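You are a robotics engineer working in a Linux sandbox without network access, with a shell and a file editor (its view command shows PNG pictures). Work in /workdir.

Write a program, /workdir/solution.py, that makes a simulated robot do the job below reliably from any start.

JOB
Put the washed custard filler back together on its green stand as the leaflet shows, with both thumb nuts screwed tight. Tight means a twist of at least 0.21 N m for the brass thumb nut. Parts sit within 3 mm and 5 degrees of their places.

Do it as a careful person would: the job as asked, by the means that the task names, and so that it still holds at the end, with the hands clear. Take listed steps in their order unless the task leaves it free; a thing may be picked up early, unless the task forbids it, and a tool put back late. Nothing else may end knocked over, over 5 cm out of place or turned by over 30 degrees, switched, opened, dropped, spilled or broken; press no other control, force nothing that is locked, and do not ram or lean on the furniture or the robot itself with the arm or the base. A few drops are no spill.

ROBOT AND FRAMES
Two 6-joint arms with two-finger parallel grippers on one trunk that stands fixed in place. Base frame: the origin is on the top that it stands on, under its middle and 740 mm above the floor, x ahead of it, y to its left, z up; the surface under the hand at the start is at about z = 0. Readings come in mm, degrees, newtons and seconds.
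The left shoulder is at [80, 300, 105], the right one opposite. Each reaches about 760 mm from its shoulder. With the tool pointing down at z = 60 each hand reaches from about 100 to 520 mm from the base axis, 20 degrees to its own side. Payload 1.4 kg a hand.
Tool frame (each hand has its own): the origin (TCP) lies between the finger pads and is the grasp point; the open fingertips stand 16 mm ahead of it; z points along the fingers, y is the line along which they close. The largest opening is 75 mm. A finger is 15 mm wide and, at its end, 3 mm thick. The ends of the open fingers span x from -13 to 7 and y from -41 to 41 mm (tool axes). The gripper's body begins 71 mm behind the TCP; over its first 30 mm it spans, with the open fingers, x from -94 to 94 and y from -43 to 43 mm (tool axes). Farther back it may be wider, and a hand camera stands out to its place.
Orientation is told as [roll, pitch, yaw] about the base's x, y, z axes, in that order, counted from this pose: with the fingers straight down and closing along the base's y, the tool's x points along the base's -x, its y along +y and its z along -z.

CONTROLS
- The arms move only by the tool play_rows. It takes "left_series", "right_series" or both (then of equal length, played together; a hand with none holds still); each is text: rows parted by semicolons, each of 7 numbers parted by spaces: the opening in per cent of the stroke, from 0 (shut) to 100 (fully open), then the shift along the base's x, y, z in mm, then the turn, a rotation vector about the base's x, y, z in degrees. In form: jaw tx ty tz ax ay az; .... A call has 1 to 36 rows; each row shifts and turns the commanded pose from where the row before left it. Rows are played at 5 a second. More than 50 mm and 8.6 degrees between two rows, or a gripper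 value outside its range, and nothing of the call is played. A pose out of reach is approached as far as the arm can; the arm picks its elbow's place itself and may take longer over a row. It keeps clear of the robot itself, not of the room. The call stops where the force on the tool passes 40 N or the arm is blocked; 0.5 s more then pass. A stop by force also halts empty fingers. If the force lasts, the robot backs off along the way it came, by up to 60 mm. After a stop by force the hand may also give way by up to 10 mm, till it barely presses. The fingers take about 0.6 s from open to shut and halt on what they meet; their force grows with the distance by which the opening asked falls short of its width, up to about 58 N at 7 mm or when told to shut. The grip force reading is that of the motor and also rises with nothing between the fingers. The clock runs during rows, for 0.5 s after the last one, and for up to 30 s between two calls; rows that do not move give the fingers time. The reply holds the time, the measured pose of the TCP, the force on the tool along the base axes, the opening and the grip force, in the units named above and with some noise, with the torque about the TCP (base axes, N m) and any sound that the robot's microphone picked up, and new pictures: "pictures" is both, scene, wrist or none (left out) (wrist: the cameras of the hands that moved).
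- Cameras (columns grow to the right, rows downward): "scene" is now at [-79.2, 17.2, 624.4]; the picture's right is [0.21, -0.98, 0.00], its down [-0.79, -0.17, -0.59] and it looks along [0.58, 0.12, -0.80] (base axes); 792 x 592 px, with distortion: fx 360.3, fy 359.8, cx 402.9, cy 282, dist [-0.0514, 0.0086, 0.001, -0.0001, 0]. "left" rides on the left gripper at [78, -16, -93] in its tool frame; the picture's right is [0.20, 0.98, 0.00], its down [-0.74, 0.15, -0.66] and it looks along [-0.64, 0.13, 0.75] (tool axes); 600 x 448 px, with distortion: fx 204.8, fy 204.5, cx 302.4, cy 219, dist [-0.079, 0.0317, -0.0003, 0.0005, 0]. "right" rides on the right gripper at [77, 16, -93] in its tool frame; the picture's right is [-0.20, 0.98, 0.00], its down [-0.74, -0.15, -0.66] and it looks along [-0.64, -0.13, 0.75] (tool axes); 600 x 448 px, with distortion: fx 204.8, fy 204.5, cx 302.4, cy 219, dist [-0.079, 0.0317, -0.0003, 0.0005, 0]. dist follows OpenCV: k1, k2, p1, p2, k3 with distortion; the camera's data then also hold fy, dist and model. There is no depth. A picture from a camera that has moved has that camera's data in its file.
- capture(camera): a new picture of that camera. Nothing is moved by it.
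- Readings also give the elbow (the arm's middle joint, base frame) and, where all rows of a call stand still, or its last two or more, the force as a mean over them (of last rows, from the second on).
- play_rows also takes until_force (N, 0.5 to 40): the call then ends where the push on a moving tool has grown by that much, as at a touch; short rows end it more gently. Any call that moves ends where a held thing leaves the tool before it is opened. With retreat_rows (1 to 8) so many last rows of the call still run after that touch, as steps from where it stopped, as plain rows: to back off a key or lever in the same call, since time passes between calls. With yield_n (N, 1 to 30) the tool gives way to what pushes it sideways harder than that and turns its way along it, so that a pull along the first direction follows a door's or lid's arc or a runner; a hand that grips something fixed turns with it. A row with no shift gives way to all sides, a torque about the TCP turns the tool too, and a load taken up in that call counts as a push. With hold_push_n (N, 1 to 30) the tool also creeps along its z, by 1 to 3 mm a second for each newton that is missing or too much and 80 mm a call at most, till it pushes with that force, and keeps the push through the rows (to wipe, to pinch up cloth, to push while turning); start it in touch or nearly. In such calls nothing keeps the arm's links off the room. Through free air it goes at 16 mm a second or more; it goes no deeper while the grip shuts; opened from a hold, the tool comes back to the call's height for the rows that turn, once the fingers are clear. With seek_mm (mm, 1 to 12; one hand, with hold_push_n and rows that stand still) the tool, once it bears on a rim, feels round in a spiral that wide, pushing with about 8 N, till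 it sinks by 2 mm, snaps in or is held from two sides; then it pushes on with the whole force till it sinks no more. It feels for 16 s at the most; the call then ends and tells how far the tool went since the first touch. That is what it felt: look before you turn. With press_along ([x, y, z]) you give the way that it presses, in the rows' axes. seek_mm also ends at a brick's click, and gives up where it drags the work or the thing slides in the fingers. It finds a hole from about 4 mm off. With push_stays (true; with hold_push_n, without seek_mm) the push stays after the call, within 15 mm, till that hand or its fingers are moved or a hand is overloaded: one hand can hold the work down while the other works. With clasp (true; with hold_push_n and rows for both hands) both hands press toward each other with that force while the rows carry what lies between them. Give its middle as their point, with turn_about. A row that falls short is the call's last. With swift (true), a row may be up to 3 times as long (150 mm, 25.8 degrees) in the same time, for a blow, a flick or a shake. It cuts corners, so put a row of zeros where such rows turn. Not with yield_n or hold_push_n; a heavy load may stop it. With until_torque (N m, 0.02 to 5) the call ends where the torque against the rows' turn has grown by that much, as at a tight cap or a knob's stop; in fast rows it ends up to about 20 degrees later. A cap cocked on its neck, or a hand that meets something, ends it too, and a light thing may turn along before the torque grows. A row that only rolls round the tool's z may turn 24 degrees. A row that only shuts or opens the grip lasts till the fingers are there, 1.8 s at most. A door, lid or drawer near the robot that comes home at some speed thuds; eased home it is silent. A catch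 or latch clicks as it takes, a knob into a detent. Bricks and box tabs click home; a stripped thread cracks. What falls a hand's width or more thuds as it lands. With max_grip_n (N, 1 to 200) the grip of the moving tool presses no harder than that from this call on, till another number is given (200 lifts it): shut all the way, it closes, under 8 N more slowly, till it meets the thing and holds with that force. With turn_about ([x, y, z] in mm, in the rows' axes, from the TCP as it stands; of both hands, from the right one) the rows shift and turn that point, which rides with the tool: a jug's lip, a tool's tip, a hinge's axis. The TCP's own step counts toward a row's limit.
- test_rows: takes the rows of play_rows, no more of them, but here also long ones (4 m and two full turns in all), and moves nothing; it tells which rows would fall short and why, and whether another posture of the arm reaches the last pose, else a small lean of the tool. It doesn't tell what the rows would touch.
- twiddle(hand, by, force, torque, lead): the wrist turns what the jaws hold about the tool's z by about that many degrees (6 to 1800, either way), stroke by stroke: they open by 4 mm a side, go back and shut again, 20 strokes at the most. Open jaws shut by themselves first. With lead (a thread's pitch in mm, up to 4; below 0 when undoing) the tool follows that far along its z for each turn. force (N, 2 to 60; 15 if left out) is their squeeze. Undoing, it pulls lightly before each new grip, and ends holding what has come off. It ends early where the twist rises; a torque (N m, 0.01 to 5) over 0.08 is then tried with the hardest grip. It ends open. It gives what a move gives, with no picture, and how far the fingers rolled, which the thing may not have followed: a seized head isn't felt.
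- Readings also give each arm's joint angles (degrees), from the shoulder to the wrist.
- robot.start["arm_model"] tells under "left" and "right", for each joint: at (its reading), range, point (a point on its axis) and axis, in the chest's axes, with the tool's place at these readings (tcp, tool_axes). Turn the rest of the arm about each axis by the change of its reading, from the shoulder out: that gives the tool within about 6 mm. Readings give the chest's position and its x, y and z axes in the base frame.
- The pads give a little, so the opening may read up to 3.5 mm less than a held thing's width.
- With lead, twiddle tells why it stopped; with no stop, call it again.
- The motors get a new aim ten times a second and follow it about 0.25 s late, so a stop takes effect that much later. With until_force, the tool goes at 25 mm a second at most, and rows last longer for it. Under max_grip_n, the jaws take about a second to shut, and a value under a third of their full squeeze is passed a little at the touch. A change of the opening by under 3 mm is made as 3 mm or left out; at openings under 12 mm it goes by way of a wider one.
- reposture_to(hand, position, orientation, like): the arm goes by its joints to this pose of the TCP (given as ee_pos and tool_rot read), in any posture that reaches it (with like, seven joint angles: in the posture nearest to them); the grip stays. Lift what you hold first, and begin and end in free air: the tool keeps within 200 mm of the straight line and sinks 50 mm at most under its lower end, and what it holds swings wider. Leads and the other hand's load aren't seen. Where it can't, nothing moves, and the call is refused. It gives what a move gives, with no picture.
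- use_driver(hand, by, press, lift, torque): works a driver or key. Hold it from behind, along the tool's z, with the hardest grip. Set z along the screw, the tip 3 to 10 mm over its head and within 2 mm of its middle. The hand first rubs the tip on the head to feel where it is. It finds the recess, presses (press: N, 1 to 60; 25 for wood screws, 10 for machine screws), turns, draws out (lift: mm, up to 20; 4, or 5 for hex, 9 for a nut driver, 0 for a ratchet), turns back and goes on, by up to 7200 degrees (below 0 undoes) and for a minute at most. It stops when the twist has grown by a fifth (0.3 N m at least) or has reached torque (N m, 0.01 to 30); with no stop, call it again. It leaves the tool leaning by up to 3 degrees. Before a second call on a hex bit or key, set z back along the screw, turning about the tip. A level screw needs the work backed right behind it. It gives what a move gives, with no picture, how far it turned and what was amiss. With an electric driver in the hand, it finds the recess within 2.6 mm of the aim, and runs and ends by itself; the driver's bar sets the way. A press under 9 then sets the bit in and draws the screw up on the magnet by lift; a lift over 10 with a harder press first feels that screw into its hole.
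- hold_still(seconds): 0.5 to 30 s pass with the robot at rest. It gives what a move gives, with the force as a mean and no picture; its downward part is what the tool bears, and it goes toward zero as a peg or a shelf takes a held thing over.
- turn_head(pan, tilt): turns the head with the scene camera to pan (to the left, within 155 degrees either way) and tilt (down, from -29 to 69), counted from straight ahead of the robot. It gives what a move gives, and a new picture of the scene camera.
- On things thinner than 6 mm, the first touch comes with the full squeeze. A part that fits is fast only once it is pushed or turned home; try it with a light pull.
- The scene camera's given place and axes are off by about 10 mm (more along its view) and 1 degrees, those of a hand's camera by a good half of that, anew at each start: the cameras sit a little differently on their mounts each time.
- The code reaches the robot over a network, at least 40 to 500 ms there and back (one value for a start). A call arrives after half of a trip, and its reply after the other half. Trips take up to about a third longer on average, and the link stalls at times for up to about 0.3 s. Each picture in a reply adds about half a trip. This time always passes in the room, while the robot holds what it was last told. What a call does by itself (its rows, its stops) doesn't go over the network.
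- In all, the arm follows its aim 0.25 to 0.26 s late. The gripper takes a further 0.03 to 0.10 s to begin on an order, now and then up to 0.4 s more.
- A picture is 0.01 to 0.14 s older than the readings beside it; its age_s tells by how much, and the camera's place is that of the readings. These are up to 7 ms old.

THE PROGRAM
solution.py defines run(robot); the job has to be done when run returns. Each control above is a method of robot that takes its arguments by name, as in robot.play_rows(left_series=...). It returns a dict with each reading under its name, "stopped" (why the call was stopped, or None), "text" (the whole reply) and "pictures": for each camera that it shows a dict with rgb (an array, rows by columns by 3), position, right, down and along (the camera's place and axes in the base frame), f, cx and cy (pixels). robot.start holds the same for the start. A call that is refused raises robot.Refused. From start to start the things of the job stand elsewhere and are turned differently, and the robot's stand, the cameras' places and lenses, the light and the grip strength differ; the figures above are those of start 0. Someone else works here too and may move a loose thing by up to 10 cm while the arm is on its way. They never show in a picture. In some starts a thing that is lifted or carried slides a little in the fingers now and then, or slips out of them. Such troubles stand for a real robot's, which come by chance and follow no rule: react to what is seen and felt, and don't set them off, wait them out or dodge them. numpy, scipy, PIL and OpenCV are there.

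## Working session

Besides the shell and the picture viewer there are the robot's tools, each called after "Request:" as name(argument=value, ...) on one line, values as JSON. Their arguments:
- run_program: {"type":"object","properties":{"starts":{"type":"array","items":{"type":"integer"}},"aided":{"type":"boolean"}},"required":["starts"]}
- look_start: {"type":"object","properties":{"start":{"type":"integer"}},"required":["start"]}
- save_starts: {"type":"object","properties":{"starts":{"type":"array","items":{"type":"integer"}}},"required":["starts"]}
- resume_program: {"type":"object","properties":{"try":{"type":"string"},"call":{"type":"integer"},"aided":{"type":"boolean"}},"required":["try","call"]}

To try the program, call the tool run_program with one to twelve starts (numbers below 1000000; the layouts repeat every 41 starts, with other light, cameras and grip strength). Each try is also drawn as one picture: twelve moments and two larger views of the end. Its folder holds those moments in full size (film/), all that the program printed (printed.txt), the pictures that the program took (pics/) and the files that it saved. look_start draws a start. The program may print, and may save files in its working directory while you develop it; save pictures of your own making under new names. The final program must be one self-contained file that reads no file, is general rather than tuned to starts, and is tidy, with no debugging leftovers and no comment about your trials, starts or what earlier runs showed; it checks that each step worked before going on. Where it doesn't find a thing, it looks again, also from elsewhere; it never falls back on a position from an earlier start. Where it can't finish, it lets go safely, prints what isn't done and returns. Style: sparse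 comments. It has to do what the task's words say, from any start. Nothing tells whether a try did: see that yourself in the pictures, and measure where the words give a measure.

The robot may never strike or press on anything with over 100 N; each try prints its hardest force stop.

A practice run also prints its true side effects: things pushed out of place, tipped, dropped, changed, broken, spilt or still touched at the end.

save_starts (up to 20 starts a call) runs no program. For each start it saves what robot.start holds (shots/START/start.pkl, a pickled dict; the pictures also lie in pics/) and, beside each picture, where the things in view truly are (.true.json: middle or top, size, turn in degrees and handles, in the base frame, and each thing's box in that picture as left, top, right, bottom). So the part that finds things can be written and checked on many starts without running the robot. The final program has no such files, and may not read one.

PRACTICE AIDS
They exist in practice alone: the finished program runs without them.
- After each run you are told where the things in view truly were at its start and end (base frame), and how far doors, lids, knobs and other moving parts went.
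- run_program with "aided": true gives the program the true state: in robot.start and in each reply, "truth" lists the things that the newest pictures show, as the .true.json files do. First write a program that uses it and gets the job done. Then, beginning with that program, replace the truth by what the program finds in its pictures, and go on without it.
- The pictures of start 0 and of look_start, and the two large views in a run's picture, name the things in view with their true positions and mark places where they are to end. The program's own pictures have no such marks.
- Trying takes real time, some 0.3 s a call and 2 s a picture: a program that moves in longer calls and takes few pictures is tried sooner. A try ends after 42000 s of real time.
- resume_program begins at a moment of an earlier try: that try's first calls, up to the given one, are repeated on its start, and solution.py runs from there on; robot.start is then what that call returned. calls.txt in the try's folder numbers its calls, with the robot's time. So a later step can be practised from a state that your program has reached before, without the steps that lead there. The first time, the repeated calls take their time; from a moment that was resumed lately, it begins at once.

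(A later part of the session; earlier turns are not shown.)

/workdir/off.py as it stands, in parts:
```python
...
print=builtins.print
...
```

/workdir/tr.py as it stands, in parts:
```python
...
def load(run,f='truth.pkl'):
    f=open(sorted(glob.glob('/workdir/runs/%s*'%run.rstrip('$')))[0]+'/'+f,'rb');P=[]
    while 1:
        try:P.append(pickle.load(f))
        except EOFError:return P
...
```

```bash
cd /workdir && sed -n 331,700p src/p7*.py
```

```text
            k = planner.setting(part.kind, arm.grip, stops, 40)[1]
            if k is not None:
                M = stops[k] @ inverse(arm.grip)
                self.hover(arm, shifted(M, 28 * UP), 1.)
                arm.shift(shifted(M, -2 * UP), 3)
                self.release(arm)
                part.pose, part.seen_from = stops[k], np.inf
                return
        raise Trouble(f'no place to put the {part.kind} down')

    def relay(self, part, y):
        """Moves a part to where it can be taken in a way that suits its place."""
        for stops in rests(self.world, part):
            if plan_move(self.world, part, stops, 40)[1] and onward(self.world, part, stops, *self.goal(part.kind, y)):
                arm = self.pick(part, stops, 40)
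                return self.put_down(arm, chain([stops], rests(self.world, part)))
        part.failed = []
        self.world.doubt(part)
        raise Trouble(f'no way to bring the {part.kind}')

    def aimed(self, arm, place, height):
        """The tool's pose that holds the part over a place on the stand with its foot at a height."""
        M = self.calibration.stand() @ shifted(place, (height - place[2, 3]) * UP) @ inverse(arm.grip)
        return arm.eased(M, LEAN + 2, arm.grip[:3, 3], arm.held.kind in STRIPS)

    def foot(self, arm):
        return inverse(self.calibration.stand()) @ arm.tool() @ arm.grip

    def inspect(self, arm):
        """Checks the held part, and measures it if the last move took a picture."""
        self.check_hold(arm)
        if arm.name in arm.reply.get('pictures', {}):
            self.world.weigh(self.look(arm), arm)

    def arrive(self, arm, seat):
        """Brings the held part over its seat. A strip would hide the stand, so it stops beside it first."""
        kind, planner = arm.held.kind, Planner(self.world, arm)
        height = max(FITS[kind].entry + 14, 124)
        if kind in STRIPS:
            stops = [arm.solve(self.aimed(arm, shifted(seat, [x, 0, 0]), height)) for x in (-65, 65)]
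            stops = [q for q in stops if arm.room(q) > 1 and planner.gap(q, arm.span()) > 15]
            for q in sorted(stops, key=lambda q: length(q - arm.angles())):
                self.travel(arm, q, picture=True)
                self.inspect(arm)
        self.travel(arm, arm.solve(self.aimed(arm, seat, height)), picture=True)
        self.inspect(arm)

    def enter(self, arm, seat, depth=7.5):
        """Starts the held part on its guides and returns where they are. Each miss makes the places
        near it less likely, and the next try goes to the likeliest."""
        kind = arm.held.kind
        fit, guides = FITS[kind], box([0], GUIDES.get(kind, [0]), [0])
        asides = RNG.normal(0, [1, 1, 0, 0, 0, .25], (200, 6)) * (1 + fit.catch) / 2
        asides = np.vstack([np.zeros(6), asides, -asides])
        spots = np.array([apply(nudge(seat, d), guides)[:, :2] for d in asides])
        hits, odds = np.exp(-(length(spots[:, None] - spots).max(2) / fit.catch) ** 2), np.ones(len(asides))
        place = seat
        for _ in range(14):
            over = self.aimed(arm, place, fit.entry + 5)
            arm.settle(over, .8 + fit.catch / 3, 2)
            path = [*arm.approach(over), *arm.straight(over, self.aimed(arm, place, fit.entry - depth), 2)]
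            arm.play(arm.aims(path), 1, picture=kind in STRIPS)
            self.inspect(arm)
            at = apply(self.foot(arm), guides)
            inside, near = at[:, 2] < fit.entry - 3, length(spots - at[:, :2]) < fit.catch
            odds *= np.where((near | ~inside).all(1), 1, .15)
            if inside.all():
                return nudge(seat, odds @ asides / odds.sum())
            odds *= np.where(near.all(1), .3, 1)
            place = nudge(seat, asides[(hits @ odds).argmax()])
            self.rise(arm, fit.entry + 7 - at[:, 2].min(), kind, picture=True)
            self.inspect(arm)
        raise Trouble(f'the {kind} does not go in')

    def lower(self, arm, place):
        """Lowers the held part on its guides, swaying it where it passes the threads or sticks."""
        kind, stalls = arm.held.kind, 0
        height, threaded = FITS[kind].release, GUIDES.get(kind) == STUDS
        z = self.foot(arm)[2, 3]
        while z > height + 1.5 and stalls < (5 if threaded else 2):
            if stalls or threaded and z > THREAD_END - 4:
                goal, start = max(z - 10, height - 2), RNG.uniform(0, 360)
                tools = [self.aimed(arm, shifted(place, 2.5 * np.sin(6 * np.pi * t) * about(2, start + 180 * t)[0]),
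                                    z + t * (goal - z)) for t in np.linspace(0, 1, 25)[1:]]
                arm.play(arm.aims(arm.solve(np.array(tools))), 1, picture=threaded)
                self.inspect(arm)
            else:
                goal = max(z - 18, height)
                arm.shift(self.aimed(arm, place, goal), 3)
            before, z = z, self.foot(arm)[2, 3]
            stalls = stalls + 1 if z > (before + goal) / 2 else 0

    def push(self, arm, home, most=30):
        """Pushes down to the tool pose home, harder while nothing gives; tells whether it got there."""
        force = 4
        left = arm.tool()[2, 3] - home[2, 3]
        while force <= most:
            path = arm.solve(np.array([shifted(home, max(left - ahead, 0) * UP) for ahead in (2, 3, 4)]))
            arm.play(arm.aims(path, [force - 2, force - 1, force]), 1)
            before, left = left, arm.tool()[2, 3] - home[2, 3] + GIVE * max(force - 10, 0)
            if left > before - 1:
                if left < (1.2 if force > 8 else 0):
                    return True
                force += 4
        return False

    def press(self, arm, part, seat):
        """Grips a part that stands proud and pushes it home."""
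        kind, proud = part.kind, part.seat[2, 3] - seat[2, 3]
        options = [(cost, M) for cost, tools in grasps(Part(kind, self.calibration.stand() @ seat)) for M in tools]
        costs, tools = map(np.array, zip(*options))
        arm.jaw = FITS[kind].width + 12
        k = Planner(self.world, arm, [part]).best(tools, arm.jaw, proud + 15, kind, 2 * costs)[1]
        if k is None:
            raise Trouble(f'the {kind} cannot be pressed')
        home = shifted(tools[k], 1.5 * UP)
        grasp = shifted(home, proud * UP)
        self.hover(arm, shifted(grasp, (part.over(grasp) + 10) * UP), 2)
        arm.settle(grasp, 1.)
        arm.set_jaw(0)
        self.push(arm, home, 36)
        arm.relax()
        arm.set_jaw(FITS[kind].width + 12)
        self.rise(arm, part.over(grasp) + proud + 15, kind, picture=True)

    def on_seat(self, arm, part, seat):
        """How far the part stands above its seat, by up to three looks; None if it is not there."""
        view, tried, heights = self.look(arm), [arm.angles()], []
        while True:
            found = self.world.seated(view, part, seat, FITS[part.kind].entry + 3 - seat[2, 3])
            heights += [] if found is None else [found[2, 3] - seat[2, 3]]
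            if heights and (heights[-1] < 2 or heights[-1] > 4 and part.kind in PUSH_FITS) or len(tried) == 3:
                return min(heights, default=None)
            view = self.peek(arm, apply(self.calibration.stand() @ seat, part.shape.corners), tried, 15,
                             distances=(130, 220))

    def verify(self, arm, part):
        """Makes sure that a part which was let go at its station is home."""
        seat = shifted(part.seat, (FITS[part.kind].seat - part.seat[2, 3]) * UP)
        for presses in range(3):
            proud = self.on_seat(arm, part, seat)
            if proud is None:
                self.world.doubt(part)
                raise Trouble(f'the {part.kind} is not in its place')
            if proud < (2 if part.kind in PUSH_FITS and not presses else 2.8):
                part.seat, part.home = seat, True
                return
            part.seat = shifted(seat, proud * UP)
            if part.kind not in PUSH_FITS:
                part.pose, part.seat = self.calibration.stand() @ part.seat, None
                break
            self.press(arm, part, seat)
        raise Trouble(f'the {part.kind} is not right down')

    def mount(self, arm, stations):
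        """Puts the held part on the first of the stations that its grip allows."""
        part, fit = arm.held, FITS[arm.held.kind]
        for y in stations:
            k = Planner(self.world, arm).setting(part.kind, arm.grip, *self.goal(part.kind, y))[1]
            if k is not None:
                break
        else:
            return self.put_down(arm, chain(rests(self.world, part), [part.origin[None]]))
        seat = settings(part.kind, pose([0, y, fit.seat]))[k]
        self.arrive(arm, seat)
        try:
            place = self.enter(arm, seat)
            if part.kind in PUSH_FITS and fit.release == fit.seat:
                self.push(arm, self.aimed(arm, place, fit.seat))
            else:
                self.lower(arm, place)
        except Lost as lost:
            print(lost)
        part.seat = seat
        self.release(arm)
        self.verify(arm, part)

    def install(self, kind):
        """Does the next thing that brings a part of this kind nearer its place."""
        world, free = self.world, self.free(kind)
        for arm in self.arms:
            if arm.held:
                return self.mount(arm, free)
        for part in world.parts:
            if part.seat is not None and not part.home:
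                return self.verify(min(self.arms, key=parked), part)
        if not self.seek(lambda: self.loose(kind)):
            raise Trouble(f'a {kind} is not to be found')
        loose = self.loose(kind)
        costs = {(part, y): plan_move(world, part, *self.goal(kind, y))[0] for part in loose for y in free}
        order = min(permutations(free), key=lambda ys: sum(min(costs[pair], 200) for pair in zip(loose, ys)))
        part, y = min(zip(loose, order), key=costs.get)
        if costs[part, y] == np.inf:
            return self.relay(part, y)
        self.mount(self.pick(part, *self.goal(kind, y)), [y, *free])

    def clamp(self):
        """Screws both nuts down evenly, since one alone would tip the plate, and tightens them in turn."""
        nuts = [part for part in self.world.parts if part.kind == 'nut' and part.home]
        for nut, lowest in zip(nuts, (CLAMPED + .4, CLAMPED - 2)):
            screwer = Screwer(self, nut)
            screwer.run_down(lowest)
            screwer.leave()
        for count in range(8):
            screwer = Screwer(self, nuts[count % 2])
            turned = screwer.tighten()
            screwer.leave()
            if count > 1 and turned < 15:
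                self.clamped = True
                return
        raise Trouble('the nuts keep turning')

    def recover(self):
        """Frees the hands after something went wrong."""
        for arm in self.arms:
            if not parked(arm):
                arm.relax()
                if arm.held and not self.holds(arm):
                    part = arm.held
                    self.release(arm)
                    self.world.doubt(part)
                    continue
                if not arm.held and arm.jaw < arm.opening - 3:
                    arm.set_jaw(min(arm.opening + 14, 75))
                if Planner(self.world, arm).gap(arm.angles(), arm.opening) < 12:
                    self.rise(arm, 35, arm.held and arm.held.kind)

    def persist(self, action, done, tries):
        troubled = False
        for _ in range(tries):
            try:
                if troubled:
                    self.recover()
                troubled = False
                action()
            except (Trouble, self.robot.Refused) as trouble:
                print(trouble)
                troubled = True
            if done():
                return
        raise Trouble('too many tries have failed')

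    def fill(self, kind):
        def advance():
            return self.install(kind) if self.free(kind) else self.clamp()

        self.persist(advance, lambda: not self.free(kind) and (self.clamped or kind != 'nut'), 8 + 3 * len(STEPS[kind]))

    def withdraw(self):
        for arm in self.arms:
            if arm.held:
                self.put_down(arm, chain([arm.held.origin[None]], rests(self.world, arm.held)))
            self.park(arm)

    def undone(self):
        left = [f'{len(self.free(kind))} x {kind} not in place' for kind in STEPS if self.free(kind)]
        return left + ['nuts not tight'] * (not self.clamped)


def run(robot):
    job = Job(robot)
    try:
        job.survey()
        for kind in STEPS:
            job.fill(kind)
    except (Trouble, robot.Refused) as trouble:
        print('Giving up:', trouble)
    try:
        job.persist(job.withdraw, lambda: all(map(parked, job.arms)), 3)
    except Trouble:
        print('Not done: the hands are not clear')
    print('Not done: ' + ', '.join(job.undone()) if job.undone() else 'The filler is together and both nuts are tight.')
```

```bash
cd /workdir && cat src/dev.py src/x0.py src/x1.py sim.py t3.py all.sh why.py ed.py
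```

```text
# ---- dev hooks
import pickle, time, os, sys
np.set_printoptions(precision=2, suppress=True, linewidth=190)
REC = []
def draw(view, items, scale=1.5):
    im = cv2.resize(np.uint8(view.image[..., ::-1].clip(0, 255)), None, fx=scale, fy=scale, interpolation=cv2.INTER_CUBIC)
    for shape, M, col in items:
        for u in (view.project(visible_edges(view, shape, M)[0]) + .5) * scale - .5:
            if 0 <= u[0] < im.shape[1] - 1 and 0 <= u[1] < im.shape[0] - 1: im[int(round(u[1])), int(round(u[0]))] = col
    return im
class Spy:
    def __init__(s, robot, calls=0): s.truth = []; s.r, s.start, s.Refused, s.calls, s.t, s.pics = robot, robot.start, robot.Refused, calls, 0, 0
    def note(s, T):
        s.truth = T
        with open('truth.pkl', 'ab') as f: pickle.dump((s.calls, s.pics, T), f)
    def __getattr__(s, name):
        if name.startswith('_'): raise AttributeError(name)
        def call(**kw):
            if time.time() - T0 > CAP or s.t > SIMCAP: raise RuntimeError('cap')
            r = getattr(s.r, name)(**kw); s.calls += 1; s.t = r.get('time_s', s.t); s.pics += bool(r.get('pictures'))
            if r.get('truth'): s.note(r['truth'])
            if r.get('stopped') and 'torque' not in r['stopped'] or any('reach' in k or 'sound' in k or 'heard' in k for k in r): say('!!', name, r.get('stopped'), {k: str(v)[:100] for k, v in r.items() if 'reach' in k or 'sound' in k or 'heard' in k})
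            return r
        return call
SPY = None; T0 = time.time(); CAP = 1500; SIMCAP = 1e9
import builtins, re, traceback
def say(*a):
    with open('log.txt', 'a') as f: builtins.print('[%d %.0fs p%d]' % (SPY.calls, SPY.t, SPY.pics), *a, file=f)
    if ECHO: builtins.print(*a)
ECHO = False
def print(*a):
    say('>>', *a); REC.append('%d %s' % (SPY.calls, ' '.join(map(str, a))[:70]))
def shape_key(shape):
    for k in ('STAND', 'PEDESTAL', 'RAILS', 'LEAFLET', 'LINKS[0]', 'LINKS[1]', 'LINKS[2]', 'palm(1)', 'palm(-1)', 'camera(1)', 'camera(-1)', *('SHAPES["%s"]' % k for k in SHAPES)):
        if eval(k) is shape: return k
    return 'fingers(%d)' % round(2 * (shape.high[1] - 27))
def keep(tag, view, **more):
    d = dict(tag=tag, image=np.uint8(view.image.clip(0, 255).round()), raw=view.raw, pose=view.pose, focal=view.focal, middle=view.middle, lens=view.lens, call=SPY.calls, truth=SPY.truth, bodies=[(shape_key(s), M) for s, M in view.bodies], **more)
    d.pop('image'); os.makedirs('v', exist_ok=True); pickle.dump(d, open('v/%03d_%s.pkl' % (view.n, tag), 'wb'))
def snap(tag, view, items):
    os.makedirs('o', exist_ok=True); cv2.imwrite('o/%03d_%s.jpg' % (view.n, tag), draw(view, items), [1, 93])
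_vi = View.__init__
def vi(s, picture, *a): _vi(s, picture, *a); s.raw = np.asarray(picture['rgb']); s.n = SPY.pics if SPY else 0
View.__init__ = vi
_g = World.gauge
def g(s, view):
    before = inverse(view.eye(s.calibration.x)) @ s.calibration.stand(); ok = _g(s, view); M = s.calibration.stand()
    Q = np.array(quality([view], s.reference, M)); jump = offset(view.pose @ before, M)
    if Q[2] < .18 and not ok: return ok
    if VERBOSE or not ok or length(jump[:3]) > 2.5 and getattr(s, 'ready', 0) and not view.blurred: say('gauge', ok, Q, 'jump', jump, 'stand', M[:2, 3], round(heading(M[:3, 0]), 2))
    snap('stand', view, [(s.reference, M, (0, 255, 255))]); view.maps.clear(); return ok
World.gauge = g
_r = World.refine
def r(s, view, part, sigma):
    before = part.pose; ok = _r(s, view, part, sigma)
    if sigma != 6 and (VERBOSE or not ok): say('refine', part.kind, ok, np.array(quality([view], part.shape, part.pose)), 'at', part.pose[:3, 3], 'lean %.1f' % lean(part.pose), 'jump', offset(part.pose, before))
    if sigma != 6: snap(part.kind, view, [(part.shape, part.pose, (0, 255, 255))]); keep(part.kind, view, M=part.pose)
    return ok
World.refine = r
_s = Arm.settle
def st(s, M, *a, **k):
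    n = SPY.calls; ok = _s(s, M, *a, **k)
    if VERBOSE: say('settle', SPY.calls - n, offset(s.tool(), M))
    return ok
Arm.settle = st
_w = World.weigh
def wg(s, view, arm):
    g0 = arm.grip; ok = _w(s, view, arm); M = view.pose @ inverse(s.calibration.mount(arm.side)) @ arm.grip; F = inverse(s.calibration.stand()) @ M
    if VERBOSE or not ok: say('weigh', arm.held.kind, ok, np.array(quality([view], arm.held.shape, M)), 'jump', offset(arm.grip, g0), 'foot', F[:3, 3], 'up', np.degrees(F[:2, 2]))
    snap('held', view, [(arm.held.shape, M, (0, 255, 255))]); keep('held_' + arm.held.kind, view, M=M, tool=M @ inverse(arm.grip), opening=arm.opening, side=arm.side); return ok
World.weigh = wg
_se = World.seated
def se(s, view, part, seat, proud):
    r = _se(s, view, part, seat, proud); M = s.calibration.stand() @ (seat if r is None else r)
    say('   q', part.kind, r is not None, np.array(quality([view], part.shape, M)))
    snap('seat', view, [(part.shape, M, (0, 255, 255))]); keep('seat_' + part.kind, view, M=M, S=s.calibration.stand(), seat=seat); return r
World.seated = se
_p = Arm.play
def pl(s, aims=(), still=0, **k):
    ok = _p(s, aims, still, **k)
    with open('plays.pkl', 'ab') as f: pickle.dump(dict(call=SPY.calls, side=s.side, aim=s.aim, q=s.q, force=s.force, moment=s.moment, foot=inverse(s.calibration.stand()) @ s.tool() @ (s.grip if s.held else pose(PAD)), held=s.held and s.held.kind, ok=ok, still=still), f)
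    if VERBOSE and (s.held or 'max_grip_n' in k):
        F = inverse(s.calibration.stand()) @ s.tool() @ s.grip if s.held else s.tool()
        say('   play', s.name[0], 'foot' if s.held else 'tool', F[:3, 3], np.degrees(F[:2, 2]).round(1), 'yaw %.1f' % heading(F[:3, 0]), 'pull', s.pull().round(1), 'F', s.force, 'op', s.opening, s.reply[s.name + '_grasp_force'])
    return ok
Arm.play = pl
_pm = plan_move
def plan_move(world, part, places, rise, arms=None):
    t = time.process_time(); r = _pm(world, part, places, rise, arms)
    if VERBOSE and arms: say('plan', part.kind, part.pose[:2, 3].round(), 'cost %.0f' % r[0], '' if r[1] is None else (r[1].name, r[1].solve(r[2]).round(), holdinfo(part, r[2])), '%.1fs' % (time.process_time() - t))
    return r
def holdinfo(part, T):
    H = inverse(part.pose) @ T; t = np.degrees(np.arctan2(-H[2, 0], -H[2, 2]))
    return '%.0f' % t + ('/%.0f' % apply(H, PAD)[1] if part.kind in STRIPS else '') + 'f' * bool(abs(H[2, 1]) > .7)
VERBOSE = True
def inventory(w): say('parts', [(p.kind, *p.pose[:3, 3].round().astype(int).tolist(), round(float(p.match), 1)) for p in w.parts], 'missing', w.missing(), list(w.fixtures))
def checkpoint(job, tag):
    w = job.world
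    d = dict(clamped=job.clamped, calls=SPY.calls, pics=SPY.pics, cal=job.calibration.__dict__, has=w.has_stand, bound=w.bound, start=job.robot.start,
             parts=[{k: (v.name if k == 'arm' and v else v) for k, v in p.__dict__.items() if k != 'shape'} for p in w.parts], fixtures={k: v[1] for k, v in w.fixtures.items()},
             arms=[{k: v for k, v in a.__dict__.items() if k not in ('robot', 'calibration', 'held', 'reply')} for a in job.arms])
    pickle.dump(d, open('ck_%s.pkl' % tag, 'wb')); say('checkpoint', tag)
def restore(robot, path):
    global SPY
    d = pickle.load(open(path, 'rb')); SPY = Spy(robot, d['calls']); SPY.pics = d['pics']; SPY.start = d['start']; job = Job(SPY); w = job.world
    job.calibration.__dict__.update(d['cal']); w.has_stand, w.bound = d['has'], d['bound']; w.fixtures = {k: (dict(rails=RAILS, leaflet=LEAFLET)[k], M) for k, M in d['fixtures'].items()}
    for a, e in zip(job.arms, d['arms']): a.sent = forward(a.side, e['aim']); a.__dict__.update(e); a.reply = {}
    for e in d['parts']:
        p = Part(e['kind'], e['pose']); p.__dict__.update(e); w.parts.append(p)
        if p.arm: p.arm = [a for a in job.arms if a.name == p.arm][0]; p.arm.held = p
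    job.clamped = d.get('clamped', False); w.ready = 1
    return job
def fresh(robot):
    global SPY
    SPY = Spy(robot); return Job(SPY)
def truths(job, name='', zmin=-99):
    T = {(t['name'].split()[-1], *[round(v, 1) for v in t['centre']], round(t['tilt'])) for a in job.arms for t in a.reply.get('truth', []) if name in t['name'] and t['centre'][2] > zmin}
    return sorted(T)
def logged(cls, name, show=lambda a, r: r):
    f = getattr(cls, name)
    def w(*a, **k):
        r = f(*a, **k); say(name, show(a, r)); return r
    setattr(cls, name, w)
logged(Job, 'on_seat', lambda a, r: (a[2].kind, float(a[3][1, 3]), r if r is None else round(float(r), 1)))
logged(Job, 'push'); logged(Screwer, 'run_down', lambda a, r: (r, a[0].arm.name, a[0].sweep, a[0].tilt, a[0].nut.seat[2, 3].round(2))); logged(Screwer, 'tighten', lambda a, r: round(r))
logged(Job, 'pick', lambda a, r: (a[1].kind, r.name, a[1].origin[:3, 3].round().tolist(), holdinfo(Part(a[1].kind, r.grip), pose())))
logged(Job, 'put_down')
logged(Job, 'enter', lambda a, r: (a[1].held.kind, offset(r, a[2])[[0, 1, 5]].round(1))); logged(Job, 'lower', lambda a, r: a[0].foot(a[1])[:3, 3].round(1))
_fo = Arm.follow
def fo(s, path, *a, **k):
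    u = s.unsure; ok = _fo(s, path, *a, **k)
    with open('follow.pkl', 'ab') as f: pickle.dump(dict(call=SPY.calls, side=s.side, miss=offset(s.tool(), s.reach(path[-1])), dq=s.angles() - path[-1], q=s.q, pull=s.pull(), n=len(path), held=s.held and s.held.kind, ok=ok, unsure=u, room=s.room(path[-1])), f)
    return ok
Arm.follow = fo
_ad = World.adopt
def ad(s, part):
    if getattr(s, 'ready', 0): say('adopt', part.kind, part.middle().round(), 'lean %.0f match %.2f' % (lean(part.pose), part.match))
    _ad(s, part)
World.adopt = ad
_sc = World.scan
def sc(s, view):
    m = s.missing(); t = time.process_time(); _sc(s, view)
    if m:
        say('scan', 'head' if view.blurred else 'hand', m, '->', s.missing(), '%.1fs' % (time.process_time() - t))
        snap('scan', s.prepare(view, s.parts), [(p.shape, p.pose, (0, 0, 255) if p.doubted else (0, 255, 255)) for p in s.parts]); keep('scan', view, blurred=view.blurred)
    view.maps.clear()
World.scan = sc
_su = Worker.survey
def su(s):
    if not getattr(s.world, 'ready', 0): _su(s); inventory(s.world); checkpoint(s, 'ready'); s.world.ready = 1
Worker.survey = su
_fi = Job.fill
def fi(s, kind):
    if s.free(kind) or kind == 'nut' and not s.clamped: _fi(s, kind); checkpoint(s, kind)
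    if kind == UNTIL: raise Trouble('until')
Job.fill = fi
UNTIL = None
_run, _Job = run, Job
def whole(job):
    global Job
    Job = lambda robot: job
    try: _run(SPY)
    except Exception: say(traceback.format_exc()); REC.append(traceback.format_exc()[-120:])
    builtins.print(' | '.join(REC)[-500:], 'cpu %.0f wall %.0f rss %d' % (time.process_time(), time.time() - T0, __import__('resource').getrusage(0).ru_maxrss / 1000))

def run(robot):
    global VERBOSE, UNTIL, CAP
    VERBOSE = False; UNTIL = 'plate'; CAP = 1300
    whole(fresh(robot))

def run(robot):
    job = fresh(robot)
    for arm in job.arms:
        job.move(arm, arm.swing([arm.angles(), arm.angles() - [0, 30, 0, 0, 0, 0], PARK]))
    out = pickle.load(open('/workdir/guard_in.pkl', 'rb'))
    for t in out:
        arm = job.arms[t['side'] < 0]; way = [arm.aim, *t['way']]
        rows = [np.r_[t['op'] / .75, offset(forward(arm.side, b), forward(arm.side, a))] for a, b in zip(way, way[1:])]
        try: t['text'] = robot.test_rows(**{arm.name + '_series': ';'.join(' '.join(f'{v:.4f}' for v in row) for row in rows)})['text']
        except robot.Refused as e: t['text'] = 'refused ' + str(e)
    pickle.dump(out, open('guard.pkl', 'wb'))
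"""offline worlds from the saved starts"""
from off import *
from tab import things
import off
class R:
    Refused=Exception
def truth_pose(t):
    kind=t['name'].split()[-1];c=np.array(t['centre'],float);sh=SHAPES[kind]
    if kind in STRIPS:
        Rm=about(2,t['yaw']+90)
        if t['tilt']>30: Rm=Rm@about(1,t['tilt'])
    else: Rm=about(2,t['yaw'])@about(1,t['tilt'])
    return kind,pose(c-Rm@sh.centre,Rm)
def world(s,cache={}):
    r=R();r.start=pickle.load(open('/workdir/shots/%d/start.pkl'%s,'rb'));os.makedirs('/tmp/off',exist_ok=True);os.chdir('/tmp/off')
    job=fresh(r);off.VERBOSE=False;w=job.world;T=things(s) if os.chdir('/workdir') is None else 0;os.chdir('/tmp/off')
    st=[t for t in T if 'stand' in t['name']][0]
    job.calibration.origin=pose([*st['centre'][:2],0],about(2,st['yaw']+90));w.has_stand=True
    job.calibration.P[66:72,66:72]=np.eye(6)*1e-4
    view=w.scene_view(r.start['pictures']['scene']);w.gauge(view)
    for t in T:
        if t['name'].split()[-1] in FITS: w.parts.append(Part(*truth_pose(t)))
    pl=[p for p in w.parts if p.kind=='plate'][0];d=np.round((pl.pose[:2,3]-[345,-260])/50)*50
    w.fixtures['rails']=RAILS,pose([345+d[0],-260+d[1],0]);w.parts.append(Part('rack',pose([275+d[0],350+d[1],0])))
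    f='/workdir/shots/%d/extra.pkl'%s
    if not os.path.exists(f):
        w.find_leaflet(view);n=len(w.parts)
        for k in w.missing(): w.discover(view,k)
        pickle.dump((w.fixtures.get('leaflet',(0,None))[1],[(p.kind,p.pose) for p in w.parts[n:]]),open(f,'wb'));w.parts=w.parts[:n]
    L,more=pickle.load(open(f,'rb'))
    if L is not None: w.fixtures['leaflet']=LEAFLET,L
    w.parts+=[Part(*m) for m in more];w.keep_bound()
    for a in job.arms: a.q=PARK.copy();a.aim=PARK.copy()
    job.view=view
    return job
from sim import *
E4=float(os.environ.get('E4',0))
for s in map(int,sys.argv[1:]):
    t0=time.time();job=world(s);w=job.world;out=[]
    for side in (1,-1): job.calibration.x[job.calibration.block(side,0)][3]=E4
    for kind,ys in (('gasket',[0]),('nozzle',STATIONS),('valve',STATIONS),('barrel',STATIONS),('plate',[0]),('nut',STUDS),('piston',STATIONS),('bar',[0])):
      ys=list(ys);F=FITS[kind];rise=F.entry-F.release+12
      while ys:
        P=[p for p in w.parts if p.kind==kind and p.seat is None]
        pl=lambda y:job.calibration.stand()@settings(kind,pose([0,y,F.release]))
        if P:
            C={(i,y):plan_move(w,p,pl(y),rise) for i,p in enumerate(P) for y in ys}
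            perm=min(permutations(ys),key=lambda pm:sum(min(C[i,y][0],200) for i,y in zip(range(len(P)),pm)))
            i,y=min(zip(range(len(P)),perm),key=lambda k:C[k][0]);p=P[i];c,a,T=C[i,y]
            if c<np.inf:
                if kind in STRIPS or c>70 or holdinfo(p,T)[0]=='-': out.append('%s:%s%.0f(%s)'%(kind[:3],a.name[0].upper(),c,holdinfo(p,T)))
            else:
                t=time.time();r=None
                for n,stops in enumerate(rests(w,p)):
                    c,a,T=plan_move(w,p,stops,40)
                    if c<np.inf and onward(w,p,stops,pl(y),rise): r=n;break
                out.append(kind.upper()+'!' if r is None else '%s:relay%d%s(%s)'%(kind[:3],r,a.name[0].upper(),holdinfo(p,T)))
        else: p=Part(kind,pose());w.parts.append(p);y=ys[0]
        ys.remove(y);p.seat=pose([0,y,F.seat if kind!='nut' else 152])
        if kind=='nut':
            sw=max(int(plan_strokes(w,a,p,job.calibration.stand()@pose([0,y,152]))[0]) for a in job.arms)
            if sw<120: out.append('sweep%d'%sw)
    print(s,' '.join(out),'%.0fs'%(time.time()-t0),flush=True)
#!/bin/bash
(python $1 $(seq 0 2 ${2:-40}) > /tmp/a.txt 2>&1 & python $1 $(seq 1 2 ${2:-40}) > /tmp/b.txt 2>&1; wait); sort -n -s /tmp/a.txt /tmp/b.txt
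from sim import *
def names(pl,arm,q,op):
    B=pl.world.obstacles(arm,pl.skip,PARK);parts=arm.bodies(q,op);parts[0]=(parts[0][0],shifted(parts[0][1],7*UP));R=[]
    for n,b in zip('fingers palm camera upper fore wrist'.split(),parts):
        R.append((apply(b[1],b[0].corners)[:,2].min(),n,'floor'))
        for o in B:
            if n=='upper' and o[0] is PEDESTAL: continue
            R.append((Obstacles([o]).gap([b],30,False),n,'WALL' if o[0] is WALL else 'MAST' if o[0] is MAST else shape_key(o[0])))
        if n not in('upper','fore'): R.append((Obstacles([(*parts[3],14)]).gap([b],30,False),n,'upper'))
    return min(R)
if __name__=='__main__':
  for a in sys.argv[1:]:
    s,kind=a.split(':');job=world(int(s));w=job.world
    for p in [p for p in w.parts if p.kind==kind]:
        if min(plan_move(w,p,*job.goal(kind,y))[0] for y in STEPS[kind])<np.inf: continue
        print(a,p.middle().round(),'lean %.0f'%lean(p.pose),'near',[(o.kind,*o.middle()[:2].round().astype(int).tolist()) for o in w.parts if o is not p and length(o.middle()-p.middle())<150])
        for arm in job.arms:
            pl=Planner(w,arm,[p],PARK);pl.skip=[p];L=[]
            for cost,tools in grasps(p):
                for T in tools:
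                    q=arm.solve(T)
                    if arm.room(q)>0: g=names(pl,arm,q,width(kind,inverse(T)@p.pose)+18);L.append((round(g[0]),g[1],g[2],holdinfo(p,T),round(float(arm.room(q))),round(float(arm.room(arm.solve(shifted(T,40*UP))))),q.round().astype(int).tolist()))
            if L: print('  ',arm.name,len(L));[print('     ',l) for l in sorted(L)[::-1][:4]]
def sub(f,*pairs):
    f='/workdir/src/'+f;s=open(f).read()
    for a,b in zip(pairs[::2],pairs[1::2]):
        if s.count(a)!=1: print('!! %d matches in %s: %s'%(s.count(a),f,a[:70]))
        else: s=s.replace(a,b)
    open(f,'w').write(s)
def add(f,t): open('/workdir/src/'+f,'a').write(t)
def func(f,text):
    """replace (or append) the def/class whose header starts text"""
    import re
    f='/workdir/src/'+f;s=open(f).read();text=text.strip('\n')+'\n';head=text.split('\n')[0];ind=len(head)-len(head.lstrip());key=re.match(r'\s*(def \w+\(|class \w+)',head).group(0)
    L=s.split('\n');I=[i for i,l in enumerate(L) if l.startswith(key)]
    if len(I)>1: print('!! ambiguous',key);return
    if not I: s=s.rstrip('\n')+'\n'+('\n' if ind else '\n\n')+text
    else:
        i=I[0];j=i+1
        while j<len(L) and (not L[j].strip() or len(L[j])-len(L[j].lstrip())>ind): j+=1
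        while not L[j-1].strip(): j-=1
        s='\n'.join(L[:i]+text.rstrip('\n').split('\n')+L[j:])
    open(f,'w').write(s)
```

```bash
cd /workdir && cat /tmp/gen.py /tmp/gc.py; cat off.py tab.py log.sh build.py; python - <<'E'
import pickle,glob
for f in glob.glob('runs/053*/guard.pkl'):
    o=pickle.load(open(f,'rb'))
    bad=[t for t in o if 'every row' not in t['text']]
    print(len(o),len(bad));print(bad[0]['text'][:700]);print([t for t in o if 'every row' in t['text']][0]['text'][:400])
E
```

```text
from sim import *
out=[]
a=np.linspace(0,2*np.pi,24,endpoint=False)
BASE=Shape([(36,0,36,70,0)],[box((-36,36),(-100,100),(0,10))]);L1=Shape(hulls=[box((-35,51),(-32,32),(70,134))]);U=Shape(hulls=[box((-26,26),(-28,28),(0,230))])
for s,kind,xy in ((2,'nozzle',(151,276)),(11,'nozzle',(150,271)),(24,'nozzle',(149,311)),(27,'nozzle',(77,434)),(10,'nut',(45,170)),(36,'nut',(75,174)),(13,'barrel',(157,259)),(36,'barrel',(151,297))):
    job=world(s);w=job.world;job.calibration.x[:60]=0;p=min(w.parts,key=lambda p:length(p.middle()[:2]-xy))
    later=list(STEPS)[list(STEPS).index(kind)+1:]+['rack']
    for arm in job.arms:
        L=[];things_=Obstacles([(MAST,pose()),(BASE,pose([60,300,0])),(STAND,job.calibration.stand())]+[(o.shape,o.pose) for o in w.parts if o.kind in later])
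        for cost,tools in grasps(p):
            for T in tools:
                q=arm.solve(T)
                if arm.room(q)>2:
                    op=width(kind,inverse(T)@p.pose)+14;b=arm.bodies(q,op);ql=q if arm.side>0 else PARK;own=Obstacles([(L1,pose([60,300,0],about(2,-ql[0]))),(U,links(1,ql)[0])])
                    g=min(things_.gap(b[:3]+b[4:],40,False),own.gap(b[:2],40,False),own.gap(b[2:3],40,False)+10)
                    if g>5: L.append((g,len(L),q,op,holdinfo(p,T)))
        print(s,kind,arm.name,len(L),[round(l[0]) for l in sorted(L)[::-1][:8]])
        for g,_,q,op,h in sorted(L)[::-1][:22]:
            q0=np.r_[q[0],-10,100,60,q[4:]];q1=q+([0,0,-20,0,0,0] if arm.side>0 else [-10,-10,0,0,0,0])
            if arm.side<0: q0[0]=50
            out.append(dict(side=arm.side,op=op,way=[*np.linspace(PARK,q0,4)[1:],*np.linspace(q0,q1,5)[1:],*np.linspace(q1,q,9)[1:]],case=(s,kind,arm.name),g=g,h=h))
pickle.dump(out,open('/workdir/guard_in.pkl','wb'))
import pickle,re,glob,collections
G=pickle.load(open(sorted(glob.glob('/workdir/runs/05*/guard.pkl'))[-1],'rb'));S=collections.defaultdict(list)
for t in G:
    m=re.search(r'\(row (\d+): ([^;]*); short by ([\d.]+) mm and ([\d.]+)',t['text']);q=t['way'][-1]
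    S[t['case']].append('%d/t%s/q%d:%s'%(t['g'],t['h'],q[5],'OK' if not m else 'r%s-%d'%(m[1],float(m[3]))))
for k,v in S.items(): print(k,' '.join(v))
"""offline: job = at('033_start0','barrel')"""
import os,sys,subprocess
os.chdir('/workdir')
import glob
src=''.join(open(p).read() for p in sorted(glob.glob('/workdir/src/p*.py')))+open('/workdir/src/dev.py').read()
exec(compile(src,'offsrc','exec'))
print=builtins.print
from mont import mont
class Dummy:
    Refused=Exception; start=None
def at(run,tag):
    os.makedirs('/tmp/off',exist_ok=True); os.chdir('/tmp/off')
    return restore(Dummy(),'/workdir/runs/%s/ck_%s.pkl'%(run,tag))
def lv(f):
    d=pickle.load(open(f,'rb'))
    v=View(dict(f=d['focal'][0],fy=d['focal'][1],cx=d['middle'][0],cy=d['middle'][1],dist=d['lens'],rgb=d['raw']),d['pose'],[(eval(k),M) for k,M in d.get('bodies',[])]);v.d=d;v.blurred=d.get('blurred',False);return v
import json,glob,sys
def things(s):
    out={}
    for c in ['scene','left','right']:
        try: d=json.load(open(f'shots/{s}/pics/000_{c}.true.json'))
        except: continue
        for t in d['things']:
            out[(t['name'],tuple(t['centre']))]=t
    return sorted(out.values(),key=lambda t:t['name'])
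if __name__=='__main__':
  for s in map(int,sys.argv[1:]):
    print('==',s)
    for t in things(s):
        print('  ',t['name'],[int(x) for x in t['centre']],[int(x) for x in t['size']],t['yaw'],t['tilt'],t['foot_top_z'],{k:v for k,v in t.items() if k not in('name','centre','size','yaw','tilt','foot_top_z','box')} or '')
#!/bin/bash
# log.sh RUNPREFIX [grep pattern]
for d in /workdir/runs/$1*; do echo "== $(basename $d)"; cat $d/log.txt | sed 's/  */ /g; s/\[ /[/g; s/ \]/]/g; s/array//g; s/np.float64//g; s/np\.//g; s/\.0,/,/g' | tr -d "'" | grep -E "${2:-.}" | cut -c1-${3:-200}; done
import glob,sys
parts=sorted(glob.glob('/workdir/src/p*.py'))
src=''.join(open(p).read() for p in parts)
open('/workdir/lib.py','w').write(src)
extra=''.join(open('/workdir/src/'+f).read() for f in sys.argv[1:] if f!='-')
if sys.argv[1:]: open('/workdir/solution.py','w').write(src+extra)
199 100
left hand would fall short: row 15 (row 15: the arm would meet the robot's body; short by 14.0 mm and 3.0 degrees; no clear posture reaches the last pose from here; it does with the tool turned by [-10.0, 11.0, 0.0] degrees about the base axes)
every row is in reach
```

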